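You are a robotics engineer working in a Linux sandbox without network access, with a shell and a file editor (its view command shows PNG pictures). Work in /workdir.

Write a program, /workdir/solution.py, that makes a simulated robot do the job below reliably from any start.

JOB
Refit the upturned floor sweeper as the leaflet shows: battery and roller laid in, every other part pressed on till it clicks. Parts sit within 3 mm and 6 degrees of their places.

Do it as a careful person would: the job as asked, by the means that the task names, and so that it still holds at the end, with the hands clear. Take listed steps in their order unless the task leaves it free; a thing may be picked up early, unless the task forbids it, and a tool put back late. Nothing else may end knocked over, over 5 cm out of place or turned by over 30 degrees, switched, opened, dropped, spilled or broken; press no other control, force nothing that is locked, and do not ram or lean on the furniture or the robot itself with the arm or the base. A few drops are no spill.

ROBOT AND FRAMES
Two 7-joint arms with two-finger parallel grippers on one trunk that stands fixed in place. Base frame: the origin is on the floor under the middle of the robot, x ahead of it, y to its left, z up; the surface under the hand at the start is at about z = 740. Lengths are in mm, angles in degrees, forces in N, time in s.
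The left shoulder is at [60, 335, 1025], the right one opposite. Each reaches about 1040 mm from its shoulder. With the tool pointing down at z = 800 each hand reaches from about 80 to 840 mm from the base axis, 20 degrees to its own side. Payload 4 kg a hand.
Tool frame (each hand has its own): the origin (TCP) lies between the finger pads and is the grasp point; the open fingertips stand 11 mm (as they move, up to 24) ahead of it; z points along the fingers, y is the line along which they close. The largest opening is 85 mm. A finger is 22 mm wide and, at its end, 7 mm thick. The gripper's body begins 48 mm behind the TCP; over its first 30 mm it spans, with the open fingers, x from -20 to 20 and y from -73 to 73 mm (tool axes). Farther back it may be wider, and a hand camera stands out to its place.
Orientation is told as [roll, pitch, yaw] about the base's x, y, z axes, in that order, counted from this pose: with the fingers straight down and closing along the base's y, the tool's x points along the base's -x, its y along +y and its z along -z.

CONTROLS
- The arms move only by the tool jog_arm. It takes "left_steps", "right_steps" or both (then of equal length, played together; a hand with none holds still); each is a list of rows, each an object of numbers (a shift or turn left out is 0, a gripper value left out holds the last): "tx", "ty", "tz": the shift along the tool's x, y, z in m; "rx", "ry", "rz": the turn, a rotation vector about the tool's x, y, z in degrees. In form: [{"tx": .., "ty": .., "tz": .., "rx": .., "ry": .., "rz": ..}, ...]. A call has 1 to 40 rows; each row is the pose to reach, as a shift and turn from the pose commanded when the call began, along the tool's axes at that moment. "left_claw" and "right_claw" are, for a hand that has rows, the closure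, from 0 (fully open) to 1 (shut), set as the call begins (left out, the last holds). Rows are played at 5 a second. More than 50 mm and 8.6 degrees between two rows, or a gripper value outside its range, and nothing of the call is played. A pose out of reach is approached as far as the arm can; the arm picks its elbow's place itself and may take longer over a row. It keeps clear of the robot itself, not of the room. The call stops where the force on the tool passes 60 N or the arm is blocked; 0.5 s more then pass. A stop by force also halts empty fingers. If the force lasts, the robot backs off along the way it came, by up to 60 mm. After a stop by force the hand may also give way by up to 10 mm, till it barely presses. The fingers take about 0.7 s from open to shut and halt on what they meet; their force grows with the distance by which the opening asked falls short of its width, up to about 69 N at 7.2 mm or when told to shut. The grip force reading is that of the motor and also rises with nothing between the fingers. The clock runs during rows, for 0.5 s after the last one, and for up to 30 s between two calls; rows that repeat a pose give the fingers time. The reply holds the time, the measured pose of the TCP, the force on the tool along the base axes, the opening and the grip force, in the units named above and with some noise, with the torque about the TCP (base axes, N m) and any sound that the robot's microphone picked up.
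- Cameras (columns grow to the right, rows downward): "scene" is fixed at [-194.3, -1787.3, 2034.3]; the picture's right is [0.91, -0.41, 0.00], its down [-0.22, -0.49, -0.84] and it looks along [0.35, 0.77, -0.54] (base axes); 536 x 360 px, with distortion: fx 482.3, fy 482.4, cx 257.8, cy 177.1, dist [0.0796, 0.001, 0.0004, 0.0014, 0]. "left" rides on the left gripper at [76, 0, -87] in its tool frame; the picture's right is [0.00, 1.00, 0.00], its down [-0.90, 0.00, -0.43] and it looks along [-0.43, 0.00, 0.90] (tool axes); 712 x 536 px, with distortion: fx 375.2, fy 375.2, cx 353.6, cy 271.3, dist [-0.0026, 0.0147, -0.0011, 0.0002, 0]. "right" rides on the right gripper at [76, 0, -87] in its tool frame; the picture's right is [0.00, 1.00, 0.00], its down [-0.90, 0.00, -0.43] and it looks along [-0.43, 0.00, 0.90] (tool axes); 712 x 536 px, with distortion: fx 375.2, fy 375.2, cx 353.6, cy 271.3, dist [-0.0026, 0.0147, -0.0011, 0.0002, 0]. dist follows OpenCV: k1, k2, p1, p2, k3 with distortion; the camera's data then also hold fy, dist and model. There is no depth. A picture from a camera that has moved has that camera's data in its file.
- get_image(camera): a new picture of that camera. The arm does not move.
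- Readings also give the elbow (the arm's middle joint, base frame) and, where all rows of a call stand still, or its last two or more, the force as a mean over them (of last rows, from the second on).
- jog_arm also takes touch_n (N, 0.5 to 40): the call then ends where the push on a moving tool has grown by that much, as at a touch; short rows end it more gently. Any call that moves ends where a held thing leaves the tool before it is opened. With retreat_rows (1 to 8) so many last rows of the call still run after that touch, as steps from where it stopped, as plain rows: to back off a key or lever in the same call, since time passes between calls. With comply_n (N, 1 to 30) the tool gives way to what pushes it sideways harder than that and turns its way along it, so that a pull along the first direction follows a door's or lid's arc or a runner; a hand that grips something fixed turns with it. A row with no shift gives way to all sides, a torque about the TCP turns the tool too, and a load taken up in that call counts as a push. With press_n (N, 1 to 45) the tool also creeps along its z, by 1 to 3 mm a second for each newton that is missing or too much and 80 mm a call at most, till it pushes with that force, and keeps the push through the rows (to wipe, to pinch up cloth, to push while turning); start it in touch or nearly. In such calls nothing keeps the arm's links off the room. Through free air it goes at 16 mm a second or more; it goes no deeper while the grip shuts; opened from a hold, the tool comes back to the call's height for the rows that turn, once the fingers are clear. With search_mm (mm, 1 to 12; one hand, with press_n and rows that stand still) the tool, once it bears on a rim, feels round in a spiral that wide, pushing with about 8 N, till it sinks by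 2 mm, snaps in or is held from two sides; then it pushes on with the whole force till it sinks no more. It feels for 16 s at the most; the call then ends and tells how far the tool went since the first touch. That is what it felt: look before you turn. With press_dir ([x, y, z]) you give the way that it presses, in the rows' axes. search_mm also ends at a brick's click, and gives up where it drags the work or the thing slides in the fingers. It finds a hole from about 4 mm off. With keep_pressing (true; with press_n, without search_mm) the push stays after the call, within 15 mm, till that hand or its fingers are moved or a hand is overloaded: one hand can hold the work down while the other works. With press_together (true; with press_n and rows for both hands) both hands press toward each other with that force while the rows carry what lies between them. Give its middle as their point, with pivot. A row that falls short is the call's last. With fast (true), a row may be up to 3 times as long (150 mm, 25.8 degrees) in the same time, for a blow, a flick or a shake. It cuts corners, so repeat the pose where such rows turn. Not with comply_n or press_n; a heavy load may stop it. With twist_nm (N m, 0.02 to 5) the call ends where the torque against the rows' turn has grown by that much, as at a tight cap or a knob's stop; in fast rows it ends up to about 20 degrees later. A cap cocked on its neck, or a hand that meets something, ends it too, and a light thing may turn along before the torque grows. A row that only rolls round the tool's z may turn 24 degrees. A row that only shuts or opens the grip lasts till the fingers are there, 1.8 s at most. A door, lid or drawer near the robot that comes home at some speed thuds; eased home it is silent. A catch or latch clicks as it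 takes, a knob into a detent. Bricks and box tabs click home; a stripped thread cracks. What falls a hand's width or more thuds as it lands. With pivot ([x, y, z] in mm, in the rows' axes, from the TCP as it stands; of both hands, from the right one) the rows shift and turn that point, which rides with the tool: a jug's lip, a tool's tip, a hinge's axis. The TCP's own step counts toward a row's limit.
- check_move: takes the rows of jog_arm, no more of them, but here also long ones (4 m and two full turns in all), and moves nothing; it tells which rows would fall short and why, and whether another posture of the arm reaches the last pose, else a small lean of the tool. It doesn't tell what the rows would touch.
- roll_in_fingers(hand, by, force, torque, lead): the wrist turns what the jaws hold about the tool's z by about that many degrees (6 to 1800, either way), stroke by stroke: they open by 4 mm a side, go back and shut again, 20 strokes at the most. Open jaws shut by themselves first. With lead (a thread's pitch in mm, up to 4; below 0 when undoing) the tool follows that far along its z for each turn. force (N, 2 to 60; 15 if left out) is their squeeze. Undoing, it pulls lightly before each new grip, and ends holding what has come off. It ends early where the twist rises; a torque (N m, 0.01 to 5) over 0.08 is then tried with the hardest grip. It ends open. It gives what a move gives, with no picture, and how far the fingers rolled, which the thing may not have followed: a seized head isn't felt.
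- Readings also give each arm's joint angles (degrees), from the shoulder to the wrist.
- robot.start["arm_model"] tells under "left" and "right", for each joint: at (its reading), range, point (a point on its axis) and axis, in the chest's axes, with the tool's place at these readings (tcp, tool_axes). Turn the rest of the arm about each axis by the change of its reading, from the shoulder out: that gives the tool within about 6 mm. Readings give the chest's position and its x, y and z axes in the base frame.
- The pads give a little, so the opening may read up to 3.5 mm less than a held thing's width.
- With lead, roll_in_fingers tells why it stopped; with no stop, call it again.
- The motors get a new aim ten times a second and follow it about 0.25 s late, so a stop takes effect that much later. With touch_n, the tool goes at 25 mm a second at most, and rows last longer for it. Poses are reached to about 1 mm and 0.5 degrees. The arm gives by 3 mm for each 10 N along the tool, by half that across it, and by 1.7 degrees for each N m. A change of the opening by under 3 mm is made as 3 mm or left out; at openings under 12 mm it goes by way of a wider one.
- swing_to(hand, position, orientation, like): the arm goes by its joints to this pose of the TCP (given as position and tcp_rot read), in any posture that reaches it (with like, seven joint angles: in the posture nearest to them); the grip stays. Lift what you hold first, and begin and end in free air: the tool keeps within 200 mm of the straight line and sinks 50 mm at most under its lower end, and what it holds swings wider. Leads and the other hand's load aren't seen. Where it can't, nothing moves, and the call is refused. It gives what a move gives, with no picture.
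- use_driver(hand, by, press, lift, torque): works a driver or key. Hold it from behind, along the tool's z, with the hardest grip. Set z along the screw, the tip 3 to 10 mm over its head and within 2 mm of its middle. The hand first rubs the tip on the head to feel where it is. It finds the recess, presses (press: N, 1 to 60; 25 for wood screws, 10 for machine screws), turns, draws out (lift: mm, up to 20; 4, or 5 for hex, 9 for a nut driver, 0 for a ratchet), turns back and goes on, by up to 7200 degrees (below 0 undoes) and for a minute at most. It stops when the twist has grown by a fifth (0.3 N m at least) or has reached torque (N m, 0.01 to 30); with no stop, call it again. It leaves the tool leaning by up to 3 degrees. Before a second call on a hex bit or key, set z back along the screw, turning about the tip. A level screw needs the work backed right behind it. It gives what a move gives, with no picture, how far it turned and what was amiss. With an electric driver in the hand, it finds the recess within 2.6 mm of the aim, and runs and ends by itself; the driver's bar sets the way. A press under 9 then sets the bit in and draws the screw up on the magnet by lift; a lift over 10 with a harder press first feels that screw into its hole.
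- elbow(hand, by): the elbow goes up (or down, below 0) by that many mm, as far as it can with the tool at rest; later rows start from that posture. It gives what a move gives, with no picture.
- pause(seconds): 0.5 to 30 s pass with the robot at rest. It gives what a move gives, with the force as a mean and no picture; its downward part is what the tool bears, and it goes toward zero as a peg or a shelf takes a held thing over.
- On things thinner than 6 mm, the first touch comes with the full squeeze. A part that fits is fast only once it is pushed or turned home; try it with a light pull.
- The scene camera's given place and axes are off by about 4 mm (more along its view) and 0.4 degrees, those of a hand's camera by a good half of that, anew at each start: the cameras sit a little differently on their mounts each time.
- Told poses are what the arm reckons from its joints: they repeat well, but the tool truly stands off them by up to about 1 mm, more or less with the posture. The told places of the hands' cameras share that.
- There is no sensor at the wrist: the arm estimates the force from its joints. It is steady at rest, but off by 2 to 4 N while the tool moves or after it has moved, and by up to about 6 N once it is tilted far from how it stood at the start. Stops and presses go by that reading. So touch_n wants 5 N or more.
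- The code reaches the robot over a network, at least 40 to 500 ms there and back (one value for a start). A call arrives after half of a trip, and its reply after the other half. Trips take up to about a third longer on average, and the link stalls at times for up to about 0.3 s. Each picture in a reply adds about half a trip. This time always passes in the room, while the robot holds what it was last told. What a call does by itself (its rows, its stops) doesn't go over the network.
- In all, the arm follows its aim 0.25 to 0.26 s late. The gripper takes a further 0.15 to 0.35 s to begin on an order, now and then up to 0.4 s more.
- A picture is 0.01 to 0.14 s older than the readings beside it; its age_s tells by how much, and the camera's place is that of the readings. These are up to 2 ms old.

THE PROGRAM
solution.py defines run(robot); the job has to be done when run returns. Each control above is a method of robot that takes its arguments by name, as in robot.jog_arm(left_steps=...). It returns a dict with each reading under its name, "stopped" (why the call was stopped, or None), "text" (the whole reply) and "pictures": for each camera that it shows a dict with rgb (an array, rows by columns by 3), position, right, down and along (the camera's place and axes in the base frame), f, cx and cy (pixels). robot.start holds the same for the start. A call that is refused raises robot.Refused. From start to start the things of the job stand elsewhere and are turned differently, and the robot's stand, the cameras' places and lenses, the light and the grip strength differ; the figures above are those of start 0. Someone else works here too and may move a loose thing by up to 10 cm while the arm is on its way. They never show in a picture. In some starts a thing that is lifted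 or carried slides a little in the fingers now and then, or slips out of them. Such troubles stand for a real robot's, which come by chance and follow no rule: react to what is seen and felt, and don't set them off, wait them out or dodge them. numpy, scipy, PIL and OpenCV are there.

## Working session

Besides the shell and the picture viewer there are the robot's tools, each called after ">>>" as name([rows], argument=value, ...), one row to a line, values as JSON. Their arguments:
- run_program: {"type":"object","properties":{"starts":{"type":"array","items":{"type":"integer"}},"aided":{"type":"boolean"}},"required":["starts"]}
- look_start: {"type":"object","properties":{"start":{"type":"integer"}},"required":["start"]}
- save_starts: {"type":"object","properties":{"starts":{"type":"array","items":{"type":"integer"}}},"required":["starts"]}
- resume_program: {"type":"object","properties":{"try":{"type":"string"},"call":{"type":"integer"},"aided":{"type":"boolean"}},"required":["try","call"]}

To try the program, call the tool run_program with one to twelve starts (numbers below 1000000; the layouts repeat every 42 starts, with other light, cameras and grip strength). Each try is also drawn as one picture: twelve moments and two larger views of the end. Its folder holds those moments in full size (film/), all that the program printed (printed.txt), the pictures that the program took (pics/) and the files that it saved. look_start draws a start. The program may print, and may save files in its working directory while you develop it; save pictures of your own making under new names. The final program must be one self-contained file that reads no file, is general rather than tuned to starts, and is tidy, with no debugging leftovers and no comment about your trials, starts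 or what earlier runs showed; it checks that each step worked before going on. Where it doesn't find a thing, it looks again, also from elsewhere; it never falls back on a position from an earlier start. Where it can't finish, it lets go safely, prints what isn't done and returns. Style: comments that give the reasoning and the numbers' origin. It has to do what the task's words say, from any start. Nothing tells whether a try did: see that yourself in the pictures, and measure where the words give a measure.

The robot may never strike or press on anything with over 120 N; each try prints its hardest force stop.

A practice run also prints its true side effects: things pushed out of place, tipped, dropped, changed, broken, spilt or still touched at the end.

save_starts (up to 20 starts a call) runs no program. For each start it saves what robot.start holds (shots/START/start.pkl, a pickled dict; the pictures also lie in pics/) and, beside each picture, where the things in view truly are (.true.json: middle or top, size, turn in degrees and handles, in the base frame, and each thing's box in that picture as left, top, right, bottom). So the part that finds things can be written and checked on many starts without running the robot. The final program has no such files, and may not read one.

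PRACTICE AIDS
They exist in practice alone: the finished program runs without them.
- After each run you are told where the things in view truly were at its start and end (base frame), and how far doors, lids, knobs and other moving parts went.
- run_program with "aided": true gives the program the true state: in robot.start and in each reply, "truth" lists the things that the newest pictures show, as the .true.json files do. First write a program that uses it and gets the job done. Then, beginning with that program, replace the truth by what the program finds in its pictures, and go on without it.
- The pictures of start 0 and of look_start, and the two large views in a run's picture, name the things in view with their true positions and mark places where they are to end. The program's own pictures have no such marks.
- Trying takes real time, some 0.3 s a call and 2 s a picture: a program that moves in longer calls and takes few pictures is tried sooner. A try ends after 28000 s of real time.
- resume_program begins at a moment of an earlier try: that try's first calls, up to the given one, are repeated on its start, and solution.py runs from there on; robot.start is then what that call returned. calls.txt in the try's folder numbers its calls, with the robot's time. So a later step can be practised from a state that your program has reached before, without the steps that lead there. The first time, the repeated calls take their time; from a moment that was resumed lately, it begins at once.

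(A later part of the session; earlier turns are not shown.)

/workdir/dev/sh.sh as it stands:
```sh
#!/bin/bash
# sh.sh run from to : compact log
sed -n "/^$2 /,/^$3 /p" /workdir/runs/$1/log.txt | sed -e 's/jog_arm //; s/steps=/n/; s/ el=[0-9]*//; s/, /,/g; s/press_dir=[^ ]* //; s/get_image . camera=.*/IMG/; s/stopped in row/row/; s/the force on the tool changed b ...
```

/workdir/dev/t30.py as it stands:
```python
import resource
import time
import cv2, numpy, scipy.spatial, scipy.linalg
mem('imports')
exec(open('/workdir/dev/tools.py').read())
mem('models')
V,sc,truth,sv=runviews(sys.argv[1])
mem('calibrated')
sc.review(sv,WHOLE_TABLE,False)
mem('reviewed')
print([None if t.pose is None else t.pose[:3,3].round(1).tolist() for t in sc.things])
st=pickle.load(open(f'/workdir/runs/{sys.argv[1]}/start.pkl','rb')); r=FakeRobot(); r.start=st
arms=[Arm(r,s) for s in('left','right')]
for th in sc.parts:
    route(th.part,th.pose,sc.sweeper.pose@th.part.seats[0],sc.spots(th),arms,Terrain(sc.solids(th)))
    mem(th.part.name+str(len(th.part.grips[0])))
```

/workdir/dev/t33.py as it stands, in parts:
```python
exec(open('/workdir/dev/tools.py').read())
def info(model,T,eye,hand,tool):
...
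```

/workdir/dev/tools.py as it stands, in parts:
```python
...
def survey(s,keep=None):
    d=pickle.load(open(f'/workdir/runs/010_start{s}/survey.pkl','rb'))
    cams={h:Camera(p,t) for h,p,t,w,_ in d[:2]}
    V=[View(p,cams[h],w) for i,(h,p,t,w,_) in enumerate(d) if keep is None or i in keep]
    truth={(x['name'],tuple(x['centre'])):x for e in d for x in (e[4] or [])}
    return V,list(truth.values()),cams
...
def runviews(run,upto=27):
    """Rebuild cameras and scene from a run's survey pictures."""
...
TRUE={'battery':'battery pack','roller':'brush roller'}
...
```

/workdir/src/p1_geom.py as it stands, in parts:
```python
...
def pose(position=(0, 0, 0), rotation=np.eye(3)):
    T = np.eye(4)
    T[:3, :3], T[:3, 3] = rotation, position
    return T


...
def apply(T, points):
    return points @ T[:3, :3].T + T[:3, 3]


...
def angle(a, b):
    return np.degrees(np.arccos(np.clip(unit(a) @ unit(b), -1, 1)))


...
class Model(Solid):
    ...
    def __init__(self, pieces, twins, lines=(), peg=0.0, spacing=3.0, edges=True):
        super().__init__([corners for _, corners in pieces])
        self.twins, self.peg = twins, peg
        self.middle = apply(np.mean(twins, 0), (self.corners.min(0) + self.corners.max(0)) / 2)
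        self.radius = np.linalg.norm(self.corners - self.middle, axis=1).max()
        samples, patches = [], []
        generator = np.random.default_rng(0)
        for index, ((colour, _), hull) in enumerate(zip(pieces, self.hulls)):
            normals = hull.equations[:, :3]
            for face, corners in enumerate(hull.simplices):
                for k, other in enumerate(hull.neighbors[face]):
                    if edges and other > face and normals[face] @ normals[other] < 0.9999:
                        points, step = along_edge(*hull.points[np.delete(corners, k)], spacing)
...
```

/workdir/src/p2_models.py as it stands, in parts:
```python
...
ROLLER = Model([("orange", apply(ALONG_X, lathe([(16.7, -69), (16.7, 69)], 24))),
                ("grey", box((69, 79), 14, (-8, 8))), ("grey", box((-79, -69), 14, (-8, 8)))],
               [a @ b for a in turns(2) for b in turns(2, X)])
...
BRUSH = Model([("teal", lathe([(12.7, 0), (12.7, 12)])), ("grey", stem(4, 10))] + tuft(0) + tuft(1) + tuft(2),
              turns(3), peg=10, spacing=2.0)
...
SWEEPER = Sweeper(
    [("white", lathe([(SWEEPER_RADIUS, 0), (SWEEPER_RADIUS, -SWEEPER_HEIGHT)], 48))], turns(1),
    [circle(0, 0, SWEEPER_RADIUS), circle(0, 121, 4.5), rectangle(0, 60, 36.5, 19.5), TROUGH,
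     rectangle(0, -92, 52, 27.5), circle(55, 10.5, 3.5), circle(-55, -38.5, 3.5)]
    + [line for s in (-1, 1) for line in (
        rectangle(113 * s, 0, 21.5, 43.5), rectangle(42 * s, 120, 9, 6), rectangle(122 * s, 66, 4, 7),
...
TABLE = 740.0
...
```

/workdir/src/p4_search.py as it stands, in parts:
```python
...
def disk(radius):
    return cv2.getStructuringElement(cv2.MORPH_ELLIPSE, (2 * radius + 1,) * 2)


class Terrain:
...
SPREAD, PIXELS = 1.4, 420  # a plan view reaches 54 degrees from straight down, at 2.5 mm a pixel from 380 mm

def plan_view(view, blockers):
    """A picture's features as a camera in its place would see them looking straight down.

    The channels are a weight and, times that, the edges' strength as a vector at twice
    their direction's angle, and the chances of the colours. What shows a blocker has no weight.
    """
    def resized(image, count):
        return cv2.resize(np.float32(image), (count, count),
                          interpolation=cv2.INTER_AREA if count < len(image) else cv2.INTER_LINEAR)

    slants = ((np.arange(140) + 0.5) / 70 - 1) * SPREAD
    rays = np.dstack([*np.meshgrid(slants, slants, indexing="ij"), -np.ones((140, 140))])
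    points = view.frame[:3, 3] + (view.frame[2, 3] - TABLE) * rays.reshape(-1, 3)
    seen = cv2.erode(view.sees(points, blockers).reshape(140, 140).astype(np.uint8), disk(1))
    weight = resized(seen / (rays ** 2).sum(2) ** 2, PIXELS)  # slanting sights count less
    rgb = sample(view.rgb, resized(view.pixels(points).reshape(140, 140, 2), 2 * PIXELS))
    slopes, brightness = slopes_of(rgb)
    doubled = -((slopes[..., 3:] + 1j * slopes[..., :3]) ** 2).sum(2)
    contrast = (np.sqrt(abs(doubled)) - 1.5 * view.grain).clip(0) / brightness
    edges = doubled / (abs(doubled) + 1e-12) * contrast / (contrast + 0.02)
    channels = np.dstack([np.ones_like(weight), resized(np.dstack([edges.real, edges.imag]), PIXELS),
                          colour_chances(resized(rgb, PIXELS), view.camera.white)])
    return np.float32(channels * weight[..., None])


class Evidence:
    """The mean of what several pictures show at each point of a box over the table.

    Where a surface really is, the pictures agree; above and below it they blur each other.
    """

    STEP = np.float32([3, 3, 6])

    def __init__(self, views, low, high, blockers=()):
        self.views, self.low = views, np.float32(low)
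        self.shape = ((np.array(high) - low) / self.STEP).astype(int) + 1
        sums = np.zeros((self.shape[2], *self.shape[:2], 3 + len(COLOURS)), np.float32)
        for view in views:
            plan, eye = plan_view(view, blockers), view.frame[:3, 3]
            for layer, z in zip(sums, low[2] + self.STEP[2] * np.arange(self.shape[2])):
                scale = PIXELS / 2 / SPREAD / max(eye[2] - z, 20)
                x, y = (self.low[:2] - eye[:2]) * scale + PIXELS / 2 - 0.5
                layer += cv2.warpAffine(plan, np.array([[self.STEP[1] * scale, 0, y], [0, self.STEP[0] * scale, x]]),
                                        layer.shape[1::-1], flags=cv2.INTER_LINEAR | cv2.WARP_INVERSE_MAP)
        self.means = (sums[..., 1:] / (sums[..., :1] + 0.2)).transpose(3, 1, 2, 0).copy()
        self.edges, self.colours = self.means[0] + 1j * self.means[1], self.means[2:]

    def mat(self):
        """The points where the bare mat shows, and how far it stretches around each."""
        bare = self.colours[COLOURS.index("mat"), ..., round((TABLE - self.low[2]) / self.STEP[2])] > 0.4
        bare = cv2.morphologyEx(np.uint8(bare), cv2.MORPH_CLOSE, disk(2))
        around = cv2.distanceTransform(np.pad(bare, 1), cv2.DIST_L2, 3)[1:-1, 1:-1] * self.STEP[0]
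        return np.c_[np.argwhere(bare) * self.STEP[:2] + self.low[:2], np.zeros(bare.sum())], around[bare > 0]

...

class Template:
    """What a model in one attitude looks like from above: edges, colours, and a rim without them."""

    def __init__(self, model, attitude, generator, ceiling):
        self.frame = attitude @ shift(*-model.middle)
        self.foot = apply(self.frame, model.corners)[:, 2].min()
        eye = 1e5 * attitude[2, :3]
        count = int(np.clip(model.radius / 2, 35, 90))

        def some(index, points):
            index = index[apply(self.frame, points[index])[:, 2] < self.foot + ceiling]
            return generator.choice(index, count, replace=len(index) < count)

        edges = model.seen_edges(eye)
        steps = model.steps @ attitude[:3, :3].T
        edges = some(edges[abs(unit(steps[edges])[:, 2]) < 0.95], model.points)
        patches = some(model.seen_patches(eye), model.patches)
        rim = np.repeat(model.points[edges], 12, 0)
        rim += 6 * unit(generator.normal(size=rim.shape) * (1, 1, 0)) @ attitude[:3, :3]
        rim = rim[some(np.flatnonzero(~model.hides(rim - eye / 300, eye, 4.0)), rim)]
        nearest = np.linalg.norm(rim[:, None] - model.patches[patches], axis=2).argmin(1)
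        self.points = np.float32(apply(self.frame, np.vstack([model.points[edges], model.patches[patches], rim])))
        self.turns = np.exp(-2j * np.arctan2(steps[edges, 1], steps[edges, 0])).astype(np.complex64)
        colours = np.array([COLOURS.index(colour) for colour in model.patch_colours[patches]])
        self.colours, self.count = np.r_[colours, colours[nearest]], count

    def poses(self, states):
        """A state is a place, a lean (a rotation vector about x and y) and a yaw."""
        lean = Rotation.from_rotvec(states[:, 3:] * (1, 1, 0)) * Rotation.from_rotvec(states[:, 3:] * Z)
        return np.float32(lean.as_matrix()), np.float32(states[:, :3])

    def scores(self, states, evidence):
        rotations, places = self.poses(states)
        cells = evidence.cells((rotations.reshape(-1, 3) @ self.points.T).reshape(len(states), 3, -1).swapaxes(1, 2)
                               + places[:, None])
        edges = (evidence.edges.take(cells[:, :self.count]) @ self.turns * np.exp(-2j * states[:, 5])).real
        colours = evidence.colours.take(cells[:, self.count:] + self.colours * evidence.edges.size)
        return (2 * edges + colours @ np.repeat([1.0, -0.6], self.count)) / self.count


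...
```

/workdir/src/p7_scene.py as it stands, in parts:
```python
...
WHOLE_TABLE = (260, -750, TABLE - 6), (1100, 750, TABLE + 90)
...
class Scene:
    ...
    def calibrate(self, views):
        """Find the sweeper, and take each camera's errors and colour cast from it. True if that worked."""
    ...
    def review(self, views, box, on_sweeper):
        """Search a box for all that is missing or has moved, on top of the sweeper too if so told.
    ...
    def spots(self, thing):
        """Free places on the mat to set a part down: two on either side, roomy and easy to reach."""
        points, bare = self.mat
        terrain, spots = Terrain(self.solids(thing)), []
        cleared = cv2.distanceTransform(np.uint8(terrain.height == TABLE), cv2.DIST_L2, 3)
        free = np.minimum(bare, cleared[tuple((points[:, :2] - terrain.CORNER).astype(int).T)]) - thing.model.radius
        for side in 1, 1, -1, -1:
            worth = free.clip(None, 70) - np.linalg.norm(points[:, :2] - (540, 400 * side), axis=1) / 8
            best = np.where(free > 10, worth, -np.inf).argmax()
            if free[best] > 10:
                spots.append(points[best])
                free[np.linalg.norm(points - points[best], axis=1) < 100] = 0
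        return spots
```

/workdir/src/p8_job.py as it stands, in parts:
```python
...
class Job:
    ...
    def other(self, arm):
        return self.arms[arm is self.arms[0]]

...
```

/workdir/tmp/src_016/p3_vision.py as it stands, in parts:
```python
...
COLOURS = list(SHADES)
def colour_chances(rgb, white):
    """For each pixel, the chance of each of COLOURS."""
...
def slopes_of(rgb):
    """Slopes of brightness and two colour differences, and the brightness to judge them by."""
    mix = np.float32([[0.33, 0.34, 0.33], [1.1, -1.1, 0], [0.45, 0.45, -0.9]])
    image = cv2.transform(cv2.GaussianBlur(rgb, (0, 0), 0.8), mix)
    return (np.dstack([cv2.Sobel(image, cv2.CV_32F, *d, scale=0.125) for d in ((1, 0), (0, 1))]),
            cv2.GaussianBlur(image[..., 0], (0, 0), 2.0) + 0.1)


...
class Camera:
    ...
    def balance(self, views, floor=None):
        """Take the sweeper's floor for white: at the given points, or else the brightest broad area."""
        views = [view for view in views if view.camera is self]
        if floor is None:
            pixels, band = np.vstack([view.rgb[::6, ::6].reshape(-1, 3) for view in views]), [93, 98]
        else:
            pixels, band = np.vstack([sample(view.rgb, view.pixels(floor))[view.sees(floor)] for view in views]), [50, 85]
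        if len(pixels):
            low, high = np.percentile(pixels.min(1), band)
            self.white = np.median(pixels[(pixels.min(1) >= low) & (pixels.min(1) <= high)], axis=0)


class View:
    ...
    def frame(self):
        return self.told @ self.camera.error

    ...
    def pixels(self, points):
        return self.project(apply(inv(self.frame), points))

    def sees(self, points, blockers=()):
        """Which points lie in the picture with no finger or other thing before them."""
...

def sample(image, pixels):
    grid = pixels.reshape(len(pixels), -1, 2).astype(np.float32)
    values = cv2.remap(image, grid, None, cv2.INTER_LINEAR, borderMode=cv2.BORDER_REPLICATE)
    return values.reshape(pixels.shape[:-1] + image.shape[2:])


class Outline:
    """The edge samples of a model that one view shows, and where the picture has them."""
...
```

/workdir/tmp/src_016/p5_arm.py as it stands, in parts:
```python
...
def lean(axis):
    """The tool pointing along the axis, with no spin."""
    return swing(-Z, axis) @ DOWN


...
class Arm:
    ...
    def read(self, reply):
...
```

```bash
cd /workdir; dev/sh.sh 018_start56 158 178 330 | grep -v "^# miss"
```

```text
158 l n7 touch_n=8 p=[579.7,57.4,839.7] r=[7.5,-1.3,88.7] F=[-0.1,-0.5,-1.8] w=33.7 j=[60,-2,73,66] STOP row 7 (left hand): TOUCH
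# down [-0.2,-0.4,-5.7]
159 l n8 press_n=10 search_mm=4 p=[585.2,65.1,836.8] r=[8.0,-4.8,87.4] F=[-7.5,-0.3,8.9] w=33.1 j=[57,0,77,65] {'the left tool went since the first touch': [5.7,8.4,-1.1]} | the left tool went since the first touch: [5.7,8.4,-1.1]
160 l n5 press_n=4 p=[585.7,65.0,836.8] r=[8.2,-4.8,87.5] F=[-5.8,-1.3,2.9] w=33.1 j=[56,0,77,65]
# searched [-6.8,-9.2,-5.1]
161 l n4 p=[588.0,66.6,851.1] r=[7.9,-4.6,87.0] F=[1.1,-0.3,-2.8] w=33.1 j=[56,0,79,66]
162 l n1 p=[588.4,65.9,852.5] r=[7.8,-4.6,87.0] F=[0.9,-0.5,-2.5] w=33.1 j=[55,0,79,66]
# TROUBLE the roller did not go in
163 l n24 p=[720.1,368.5,871.3] r=[-0.3,5.8,-112.6] F=[0.0,-0.9,-1.1] w=33.1 j=[51,-26,75,-53]
164 l n18 p=[776.8,507.4,936.2] r=[7.8,-0.8,-39.9] F=[-0.2,-1.1,-1.0] w=33.1 j=[2,-45,100,-126] {'left hand out of reach,approached as far as the arm can': 'row 11 (row 11: joint 4 at its end (1 is at the shoulder); short by 9.0 mm and 3.0 degrees)'}
# TROUBLE the left arm did not get through: None
165 l n30 p=[820.5,110.1,1034.0] r=[20.7,9.7,-138.5] F=[0.0,-0.2,-2.1] w=33.1 j=[2,-44,91,-55] {'left hand out of reach,approached as far as the arm can': 'row 20 (row 20: joint 4 at its end (1 is at the shoulder); short by 18.0 mm and 4.0 degrees)'}
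# TROUBLE the left arm did not get through: None
166 l n28 p=[818.2,575.9,805.1] r=[20.7,9.9,-74.1] F=[2.1,-1.2,-2.2] w=33.1 j=[42,-47,58,-73]
167 l n6 touch_n=8 p=[818.4,576.6,795.9] r=[20.9,9.2,-74.1] F=[0.7,-1.0,3.8] w=33.1 j=[42,-48,57,-72]
# down [1.2,-0.6,-4.9]
168 l n1 claw=0.50 p=[818.2,576.8,795.7] r=[20.9,9.1,-74.1] F=[2.0,-2.3,0.0] w=41.9 j=[43,-48,57,-72]
169 l n3 p=[807.6,567.1,823.6] r=[20.6,9.9,-74.1] F=[0.3,-1.7,-1.0] w=41.9 j=[46,-46,58,-72]
170 l n5 claw=0.00 p=[807.8,568.1,844.1] r=[20.6,9.9,-74.1] F=[0.8,-2.0,-1.5] w=85.1 j=[45,-45,60,-72]
171 l n25 p=[783.3,530.2,920.1] r=[-15.0,1.2,123.6] F=[0.8,-2.0,-1.5] w=85.1 j=[37,-22,72,78]
172 l n14 p=[768.5,511.1,958.6] r=[-4.3,-10.1,40.4] F=[-0.2,-0.5,-0.8] w=85.1 j=[29,-13,83,158]
173 IMG
174 l n21 p=[802.0,513.4,968.7] r=[-13.1,17.7,158.2] F=[0.8,-2.0,-0.2] w=85.1 j=[42,-29,67,45]
175 IMG
176 l n20 p=[760.3,566.8,957.3] r=[21.8,2.3,-79.8] F=[0.8,-1.8,-0.6] w=85.1 j=[54,-48,66,-58]
177 IMG
# found 1 roller 0.78 <[863.7,558.9,755.9] [89.4,-0.1,105.7]> 0.00 <[577.8,94.7,802.0] [0.0,0.0,-92.0]>
# state roller [545.3,-46.1,89.5,162.3] False
# route roller left 33.40 <[854.9,549.1,774.8] [30.5,0.1,-74.3]> <[836.0,546.0,756.7] [-30.0,0.0,-30.0]>
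178 l n11 p=[838.0,544.9,820.2] r=[30.5,0.4,-74.0] F=[0.3,-1.5,-0.2] w=85.1 j=[57,-58,44,-61]
```

```bash
cd /workdir; grep -n "\.rgb\|\.slopes\|\.brightness\|\.grain\|Evidence(\|\.colours\b" src/*.py dev/tools.py | cut -c1-190
```

```text
src/p3_vision.py:57:            pixels, band = np.vstack([view.rgb[::6, ::6].reshape(-1, 3) for view in views]), [93, 98]
src/p3_vision.py:59:            pixels, band = np.vstack([sample(view.rgb, view.pixels(floor))[view.sees(floor)] for view in views]), [50, 85]
src/p3_vision.py:75:        self.rgb = picture["rgb"].astype(np.float32) / 255
src/p3_vision.py:76:        self.size = np.array(self.rgb.shape[1::-1])
src/p3_vision.py:77:        self.slopes, self.brightness = slopes_of(self.rgb)
src/p3_vision.py:79:        self.grain = float(np.median(np.linalg.norm(self.slopes[::3, ::3, :3], axis=2)))
src/p3_vision.py:138:        slopes = sum(sample(view.slopes, line + k * 0.3 * (self.length[:, None] * along)[:, None])
src/p3_vision.py:142:        contrast = (over - lengthwise - 1.2 * view.grain).clip(0)[:, 1:-1] / sample(view.brightness, line)[:, 1:-1]
src/p3_vision.py:215:            seen = colour_chances(sample(view.rgb, view.pixels(apply(T, model.patches[index]))), view.camera.white)
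src/p4_search.py:66:    rgb = sample(view.rgb, resized(view.pixels(points).reshape(140, 140, 2), 2 * PIXELS))
src/p4_search.py:69:    contrast = (np.sqrt(abs(doubled)) - 1.5 * view.grain).clip(0) / brightness
src/p4_search.py:96:        self.edges, self.colours = self.means[0] + 1j * self.means[1], self.means[2:]
src/p4_search.py:100:        bare = self.colours[COLOURS.index("mat"), ..., round((TABLE - self.low[2]) / self.STEP[2])] > 0.4
src/p4_search.py:135:        self.colours, self.count = np.r_[colours, colours[nearest]], count
src/p4_search.py:147:        colours = evidence.colours.take(cells[:, self.count:] + self.colours * evidence.edges.size)
src/p4_search.py:158:    chance = evidence.colours[np.bincount(template.colours).argmax()].max(2).astype(float)
src/p7_scene.py:34:            along, around = (sum(k * sample(view.rgb, view.pixels(apply(T, points + k * step))).sum(1) for k in (1, -1))
src/p7_scene.py:61:            found = search(SWEEPER, Evidence(views, *WHOLE_TABLE), [], 0)
src/p7_scene.py:67:        self.sweeper.pose, self.mat = T, Evidence(views, *WHOLE_TABLE, [(SWEEPER, T)]).mat()
src/p7_scene.py:116:            found = search(model, Evidence(views, *box, masked), known, 0.15 * loose, len(wanted), hints)
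src/p8_job.py:142:            for rated, T in search(SWEEPER, Evidence(views, middle - (280, 280, 76), middle + (280, 280, 20), held), held, 0)[:1]:
dev/tools.py:17:    im=cv2.warpAffine((255*v.rgb[...,::-1]**gamma).astype(np.uint8),A,(size,size),flags=cv2.INTER_CUBIC)
```

```bash
cd /workdir; python - <<'EOF'
def sub(f,a,b,n=1):
    s=open(f).read(); assert s.count(a)>=1,(f,a); open(f,'w').write(s.replace(a,b,n))
f='src/p3_vision.py'
sub(f,'''            cv2.GaussianBlur(image[..., 0], (0, 0), 2.0) + 0.1)
''','''            cv2.GaussianBlur(image[..., 0], (0, 0), 2.0).clip(0, 0.9) + 0.1)


def packed(image, kind):
    """An image of values up to 1 as whole numbers, which take less memory."""
    return (image * np.iinfo(kind).max).round().astype(kind)


def sample(image, pixels):
    """The values of a packed image at the pixels."""
    grid = pixels.reshape(len(pixels), -1, 2).astype(np.float32)
    values = cv2.remap(image, grid, None, cv2.INTER_LINEAR, borderMode=cv2.BORDER_REPLICATE)
    return values.reshape(pixels.shape[:-1] + image.shape[2:]) / np.float32(np.iinfo(image.dtype).max)
''')
sub(f,'''def sample(image, pixels):
    grid = pixels.reshape(len(pixels), -1, 2).astype(np.float32)
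    values = cv2.remap(image, grid, None, cv2.INTER_LINEAR, borderMode=cv2.BORDER_REPLICATE)
    return values.reshape(pixels.shape[:-1] + image.shape[2:])


''','')
sub(f,'np.vstack([view.rgb[::6, ::6].reshape(-1, 3) for view in views]), [93, 98]','np.vstack([view.rgb[::6, ::6].reshape(-1, 3) for view in views]) / np.float32(255), [93, 98]')
sub(f,'''        self.rgb = picture["rgb"].astype(np.float32) / 255
        self.size = np.array(self.rgb.shape[1::-1])
        self.slopes, self.brightness = slopes_of(self.rgb)
        # Most of a picture is plain, so the median slope measures the grain.
        self.grain = float(np.median(np.linalg.norm(self.slopes[::3, ::3, :3], axis=2)))
''','''        self.rgb = np.ascontiguousarray(picture["rgb"], np.uint8)
        self.size = np.array(self.rgb.shape[1::-1])
        slopes, brightness = slopes_of(self.rgb / np.float32(255))
        self.slopes, self.brightness = packed(slopes, np.int16), packed(brightness, np.uint8)
        # Most of a picture is plain, so the median slope measures the grain.
        self.grain = float(np.median(np.linalg.norm(slopes[::3, ::3, :3], axis=2)))
        self.plan = None  # its features as seen from straight above, once they are needed
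''')
f='src/p4_search.py'
s=open(f).read(); i=s.index('def plan_view'); j=s.index('class Template')
s=s[:i]+'''def resized(image, count):
    return cv2.resize(np.float32(image), (count, count), interpolation=cv2.INTER_AREA if count < len(image) else cv2.INTER_LINEAR)


def plan_view(view, colours, blockers):
    """A picture's features as a camera in its place would see them looking straight down.

    The channels are a weight and, times that, the edges' strength as a vector at twice
    their direction's angle, and the chances of the colours. What shows a blocker has no weight.
    """
    slants = ((np.arange(140) + 0.5) / 70 - 1) * SPREAD
    rays = np.dstack([*np.meshgrid(slants, slants, indexing="ij"), -np.ones((140, 140))])
    points = view.frame[:3, 3] + (view.frame[2, 3] - TABLE) * rays.reshape(-1, 3)
    if view.plan is None:
        rgb = sample(view.rgb, resized(view.pixels(points).reshape(140, 140, 2), 2 * PIXELS))
        slopes, brightness = slopes_of(rgb)
        doubled = -sum((slopes[..., 3 + k] + 1j * slopes[..., k]) ** 2 for k in range(3))
        contrast = (np.sqrt(abs(doubled)) - 1.5 * view.grain).clip(0) / brightness
        edges = doubled / (abs(doubled) + 1e-12) * contrast / (contrast + 0.02)
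        view.plan = packed(np.dstack([resized(edges.real, PIXELS), resized(edges.imag, PIXELS),
                                      colour_chances(resized(rgb, PIXELS), view.camera.white)]), np.int8)
    seen = cv2.erode(view.sees(points, blockers).reshape(140, 140).astype(np.uint8), disk(1))
    weight = resized(seen / (rays ** 2).sum(2) ** 2, PIXELS)[..., None]  # slanting sights count less
    return np.dstack([weight, view.plan[..., [0, 1] + [2 + COLOURS.index(colour) for colour in colours]] * (weight / 127)])


class Evidence:
    """The mean of what several pictures show at each point of a box over the table: edges and some colours.

    Where a surface really is, the pictures agree; above and below it they blur each other.
    """

    STEP = np.float32([3, 3, 6])

    def __init__(self, views, colours, low, high, blockers=()):
        self.views, self.low = views, np.float32(low)
        self.shape = ((np.array(high) - low) / self.STEP).astype(int) + 1
        self.means = np.zeros((self.shape[2], *self.shape[:2], 3 + len(colours)), np.float32)  # as plan_view's channels
        for view in views:
            plan, eye = plan_view(view, colours, blockers), view.frame[:3, 3]
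            for layer, z in zip(self.means, low[2] + self.STEP[2] * np.arange(self.shape[2])):
                scale = PIXELS / 2 / SPREAD / max(eye[2] - z, 20)
                x, y = (self.low[:2] - eye[:2]) * scale + PIXELS / 2 - 0.5
                layer += cv2.warpAffine(plan, np.array([[self.STEP[1] * scale, 0, y], [0, self.STEP[0] * scale, x]]),
                                        layer.shape[1::-1], flags=cv2.INTER_LINEAR | cv2.WARP_INVERSE_MAP)
        self.means /= self.means[..., :1] + 0.2

    def patch(self):
        """The points of the table that have the first colour, and how far it stretches around each."""
        bare = self.means[round((TABLE - self.low[2]) / self.STEP[2]), ..., 3] > 0.4
        bare = cv2.morphologyEx(np.uint8(bare), cv2.MORPH_CLOSE, disk(2))
        around = cv2.distanceTransform(np.pad(bare, 1), cv2.DIST_L2, 3)[1:-1, 1:-1] * self.STEP[0]
        return np.c_[np.argwhere(bare) * self.STEP[:2] + self.low[:2], np.zeros(bare.sum())], around[bare > 0]

    def cells(self, points):
        """Where the channels of each point begin in the flattened means."""
        x, y, z = (((points[..., k] - self.low[k]) / self.STEP[k] + 0.5).astype(np.int32).clip(0, self.shape[k] - 1)
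                   for k in range(3))
        return ((z * self.shape[0] + x) * self.shape[1] + y) * self.means.shape[3]


'''+s[j:]
open(f,'w').write(s)
sub(f,'colours = np.array([COLOURS.index(colour) for colour in model.patch_colours[patches]])','colours = np.array([3 + model.colours.index(colour) for colour in model.patch_colours[patches]])')
sub(f,'''        rotations, places = self.poses(states)
        cells = evidence.cells((rotations.reshape(-1, 3) @ self.points.T).reshape(len(states), 3, -1).swapaxes(1, 2)
                               + places[:, None])
        edges = (evidence.edges.take(cells[:, :self.count]) @ self.turns * np.exp(-2j * states[:, 5])).real
        colours = evidence.colours.take(cells[:, self.count:] + self.colours * evidence.edges.size)
        return (2 * edges + colours @ np.repeat([1.0, -0.6], self.count)) / self.count
''','''        if len(states) > 3000:  # in batches, to spare memory
            return np.r_[self.scores(states[:3000], evidence), self.scores(states[3000:], evidence)]
        rotations, places = self.poses(states)
        cells = evidence.cells((rotations.reshape(-1, 3) @ self.points.T).reshape(len(states), 3, -1).swapaxes(1, 2)
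                               + places[:, None])
        edges = evidence.means.take(cells[:, :self.count] + 1) + 1j * evidence.means.take(cells[:, :self.count] + 2)
        colours = evidence.means.take(cells[:, self.count:] + self.colours)
        return (2 * (edges @ self.turns * np.exp(-2j * states[:, 5])).real + colours @ np.repeat([1.0, -0.6], self.count)) / self.count
''')
sub(f,'''        lean = Rotation.from_rotvec(states[:, 3:] * (1, 1, 0)) * Rotation.from_rotvec(states[:, 3:] * Z)
        return np.float32(lean.as_matrix()), np.float32(states[:, :3])
''','''        lean, yaw = (np.float32(Rotation.from_rotvec(states[:, 3:] * axes).as_matrix()) for axes in (X + Y, Z))
        return lean @ yaw, np.float32(states[:, :3])
''')
sub(f,'chance = evidence.colours[np.bincount(template.colours).argmax()].max(2).astype(float)','chance = evidence.means[..., np.bincount(template.colours).argmax()].max(0).astype(float)')
sub('src/p1_geom.py','''        self.twins, self.peg = twins, peg
''','''        self.twins, self.peg = twins, peg
        self.colours = sorted({colour for colour, _ in pieces if colour})
''')
f='src/p7_scene.py'
sub(f,'Evidence(views, *WHOLE_TABLE), [], 0)','Evidence(views, SWEEPER.colours, *WHOLE_TABLE), [], 0)')
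sub(f,'Evidence(views, *WHOLE_TABLE, [(SWEEPER, T)]).mat()','Evidence(views, ["mat"], *WHOLE_TABLE, [(SWEEPER, T)]).patch()')
sub(f,'Evidence(views, *box, masked)','Evidence(views, model.colours, *box, masked)')
sub('src/p8_job.py','Evidence(views, middle -','Evidence(views, SWEEPER.colours, middle -')
sub('src/p3_vision.py','''        views = [view for view in views if view.camera is self]
''','''        views = [view for view in views if view.camera is self]
        for view in views:
            view.plan = None
''')
sub('dev/tools.py','(255*v.rgb[...,::-1]**gamma)','(255*(v.rgb[...,::-1]/255)**gamma)')
sub('src/p7_scene.py','''two on either side, roomy and easy to reach."""''','''three on either side, roomy and easy to reach."""''')
sub('src/p7_scene.py','for side in 1, 1, -1, -1:','for side in (1, -1) * 3:')
EOF
OMP_NUM_THREADS=1 python -m cProfile -s tottime dev/t30.py 018_start49 | head -32 | cut -c1-350
```

```text
imports peak 79 now 79 0.3s
models peak 94 now 90 0.6s
calibrated peak 320 now 239 10.5s
reviewed peak 322 now 239 32.2s
[[610.3, -33.7, 810.0], [634.6, 270.7, 740.0], [625.9, -318.1, 740.0], [945.6, 59.7, 740.0], [730.6, 219.3, 757.4], [724.9, -271.1, 756.1], [616.6, 362.9, 775.1], [540.5, -426.1, 755.6], [487.5, 263.4, 779.8], [459.8, -292.0, 777.2], [735.7, 359.9, 756.5], [628.8, 236.0, 757.6], [623.3, -278.4, 756.5]]
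battery2732 peak 322 now 250 32.8s
battery cover824 peak 322 now 250 33.1s
roller7470 peak 322 now 247 34.1s
roller guard2104 peak 322 now 250 34.5s
drive unit906 peak 322 now 253 36.8s
drive unit906 peak 322 now 253 38.7s
ball castor1264 peak 335 now 239 39.1s
side brush206 peak 335 now 247 39.2s
side brush206 peak 335 now 247 39.3s
         12843614 function calls (12825468 primitive calls) in 37.120 seconds

   Ordered by: internal time

   ncalls  tottime  percall  cumtime  percall filename:lineno(function)
    28621    3.297    0.000    5.356    0.000 p1_geom.py:114(hides)
     2856    3.187    0.001    3.187    0.001 {warpAffine}
    66858    2.422    0.000    2.422    0.000 {method 'reduceat' of 'numpy.ufunc' objects}
   327745    1.916    0.000    1.916    0.000 {method 'reduce' of 'numpy.ufunc' objects}
    23411    1.623    0.000    1.623    0.000 {remap}
    87038    1.318    0.000    1.358    0.000 _methods.py:98(_clip)
       47    1.083    0.023    1.083    0.023 {dilate}
     8761    1.020    0.000    3.399    0.000 p4_search.py:40(under)
 1387/511    0.931    0.001    3.759    0.007 p4_search.py:143(scores)
     2867    0.886    0.000    0.886    0.000 {method 'take' of 'numpy.ndarray' objects}
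    26703    0.872    0.000    1.269    0.000 p3_vision.py:105(project)
        7    0.795    0.114    1.688    0.241 p6_grips.py:65(grips)
    82934    0.668    0.000    0.903    0.000 _index_tricks_impl.py:344(__getitem__)
```

```bash
cd /workdir; cat > dev/t34.py <<'EOF'
exec(open('/workdir/dev/tools.py').read())
def report(sc,truth):
    out=[]
    for th in sc.things:
        if th.pose is None: out.append(('MISSING '+(th.part.name if th.part else 'fixed'))); continue
        if not th.part: continue
        m=th.model; c=apply(th.pose,(m.corners.min(0)+m.corners.max(0))/2)
        ts=[t for t in truth if t['name']==TRUE.get(th.part.name,th.part.name)]
        t=min(ts,key=lambda t:np.linalg.norm(t['centre']-c)); e=np.linalg.norm(t['centre']-c); tl=angle(th.pose[:3,2],Z)
        if m is BRUSH: e=abs(np.linalg.norm((t['centre']-th.pose[:3,3])[:2])-11)
        te=min(abs(tl-t['tilt']),abs(180-tl-t['tilt']) if m is ROLLER else 999)
        if e>3 or te>6: out.append(f"{th.part.name} {e:.1f}mm tilt {tl:.0f}/{t['tilt']}")
    return out
for run in sys.argv[1:]:
    if run.isdigit():
        V,truth,cams=survey(int(run)); sc=Scene(); sc.calibrate(V)
    else:
        VV,sc,tr,V=runviews(run); truth=[t for n in tr if n<27 for t in tr[n] or []]
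    sc.review(V,WHOLE_TABLE,False); print(run,report(sc,truth),flush=True)
EOF
(OMP_NUM_THREADS=1 python dev/t34.py 2 3 5 7 10 13 018_start46 018_start48 018_start50 018_start51 018_start55 > tmp/r1.txt 2>&1 &  OMP_NUM_THREADS=1 python dev/t34.py 14 17 22 27 29 30 018_start56 018_start64 018_start69 018_start71 018_start72 > tmp/r2.txt 2>&1; wait); cat tmp/r1.txt tmp/r2.txt; grep "^# found" runs/018_start71/log.txt | cut -c1-100 | head -12;  grep "^# found" runs/018_start56/log.txt | cut -c1-100 | head -3
```

```text
2 []
3 []
5 ['ball castor 1.4mm tilt 7/0']
7 ['ball castor 3.7mm tilt 6/5']
10 []
13 []
018_start46 []
018_start48 []
018_start50 ['battery 3.5mm tilt 8/0']
018_start51 ['MISSING drive unit', 'ball castor 3.1mm tilt 6/0']
018_start55 []
14 []
17 ['battery cover 16.6mm tilt 54/0']
22 []
27 []
29 []
30 ['MISSING battery cover', 'ball castor 1.1mm tilt 8/0']
018_start56 []
018_start64 []
018_start69 ['drive unit 3.3mm tilt 75/74']
018_start71 []
018_start72 []
# found 2 None 0.80 <[629.7, 259.7, 740.0] [0.0, 0.0, -90.0]> 0.76 <[620.5, -319.6, 740.0] [0.0, 0.0
# found 1 None 0.77 <[948.0, -15.7, 740.0] [0.0, 0.0, 91.4]>
# found 1 roller guard 0.87 <[574.7, -377.4, 757.7] [-0.2, 0.1, 174.2]>
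# found 1 roller 0.70 <[867.7, 347.1, 757.2] [92.9, 0.0, -88.5]>
# found 2 side brush 0.80 <[629.7, 224.5, 757.9] [0.5, -1.1, -90.1]> 0.74 <[624.9, -279.8, 757.7] [0
# found 1 battery 0.77 <[732.5, 224.5, 757.9] [0.3, 0.2, 89.9]>
# found 2 drive unit 0.75 <[596.2, 324.9, 779.1] [-89.4, -89.8, -69.9]> 0.72 <[550.7, -271.1, 778.8]
# found 1 battery cover 0.73 <[726.0, -290.1, 758.9] [-0.9, 0.1, 84.2]>
# found 1 ball castor 0.76 <[729.1, 321.6, 758.2] [0.4, -3.9, 172.9]>
# found 2 None 0.77 <[569.2, 416.3, 740.0] [0.0, 0.0, 92.5]> 0.76 <[579.0, -169.9, 740.0] [0.0, 0.0,
# found 1 None 0.62 <[888.6, 197.6, 740.0] [0.0, 0.0, 85.1]> 0.59 <[602.4, -573.9, 740.0] [0.0, 0.0,
# found 1 roller guard 0.82 <[542.5, -282.4, 763.7] [168.1, -7.0, 152.2]>
```

```bash
cd /workdir && ls && ls src dev && wc -l src/*.py && cat dev/build.sh && free -m
```

```text
dev
pics
runs
shots
solution.py
src
start0
tmp
dev:
build.sh
cam0.py
kin0.py
lib0.py
log.py
mont.py
moved.py
mv0.py
sh.sh
side.py
sum.py
t1.py
t10.py
t11.py
t12.py
t13.py
t14.py
t15.py
t16.py
t17.py
t18.py
t19.py
t2.py
t20.py
t21.py
t22.py
t23.py
t24.py
t25.py
t26.py
t27.py
t28.py
t29.py
t3.py
t30.py
t31.py
t32.py
t33.py
t34.py
t4.py
t5.py
t6.py
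t7.py
t8.py
t9.py
tab.py
tab2.py
tools.py
x1.py
x2.py
x3.py
x4.py

src:
p0_head.py
p1_geom.py
p2_models.py
p3_vision.py
p4_search.py
p5_arm.py
p6_grips.py
p7_scene.py
p8_job.py
   10 src/p0_head.py
  182 src/p1_geom.py
  123 src/p2_models.py
  251 src/p3_vision.py
  256 src/p4_search.py
  141 src/p5_arm.py
  185 src/p6_grips.py
  168 src/p7_scene.py
  425 src/p8_job.py
 1741 total
#!/bin/bash
# dev build: with logging; "final": without
cd /workdir
if [ "$1" = final ]; then cat src/p*.py | grep -v '# DEV$' > solution.py; else cat src/p*.py dev/log.py $1 > solution.py; fi
python -m pyflakes solution.py 2>/dev/null; python -c "compile(open('solution.py').read(),'s','exec')"; wc -l solution.py
               total        used        free      shared  buff/cache   available
Mem:            3984         328        3211          13         668        3655
Swap:              0           0           0
```

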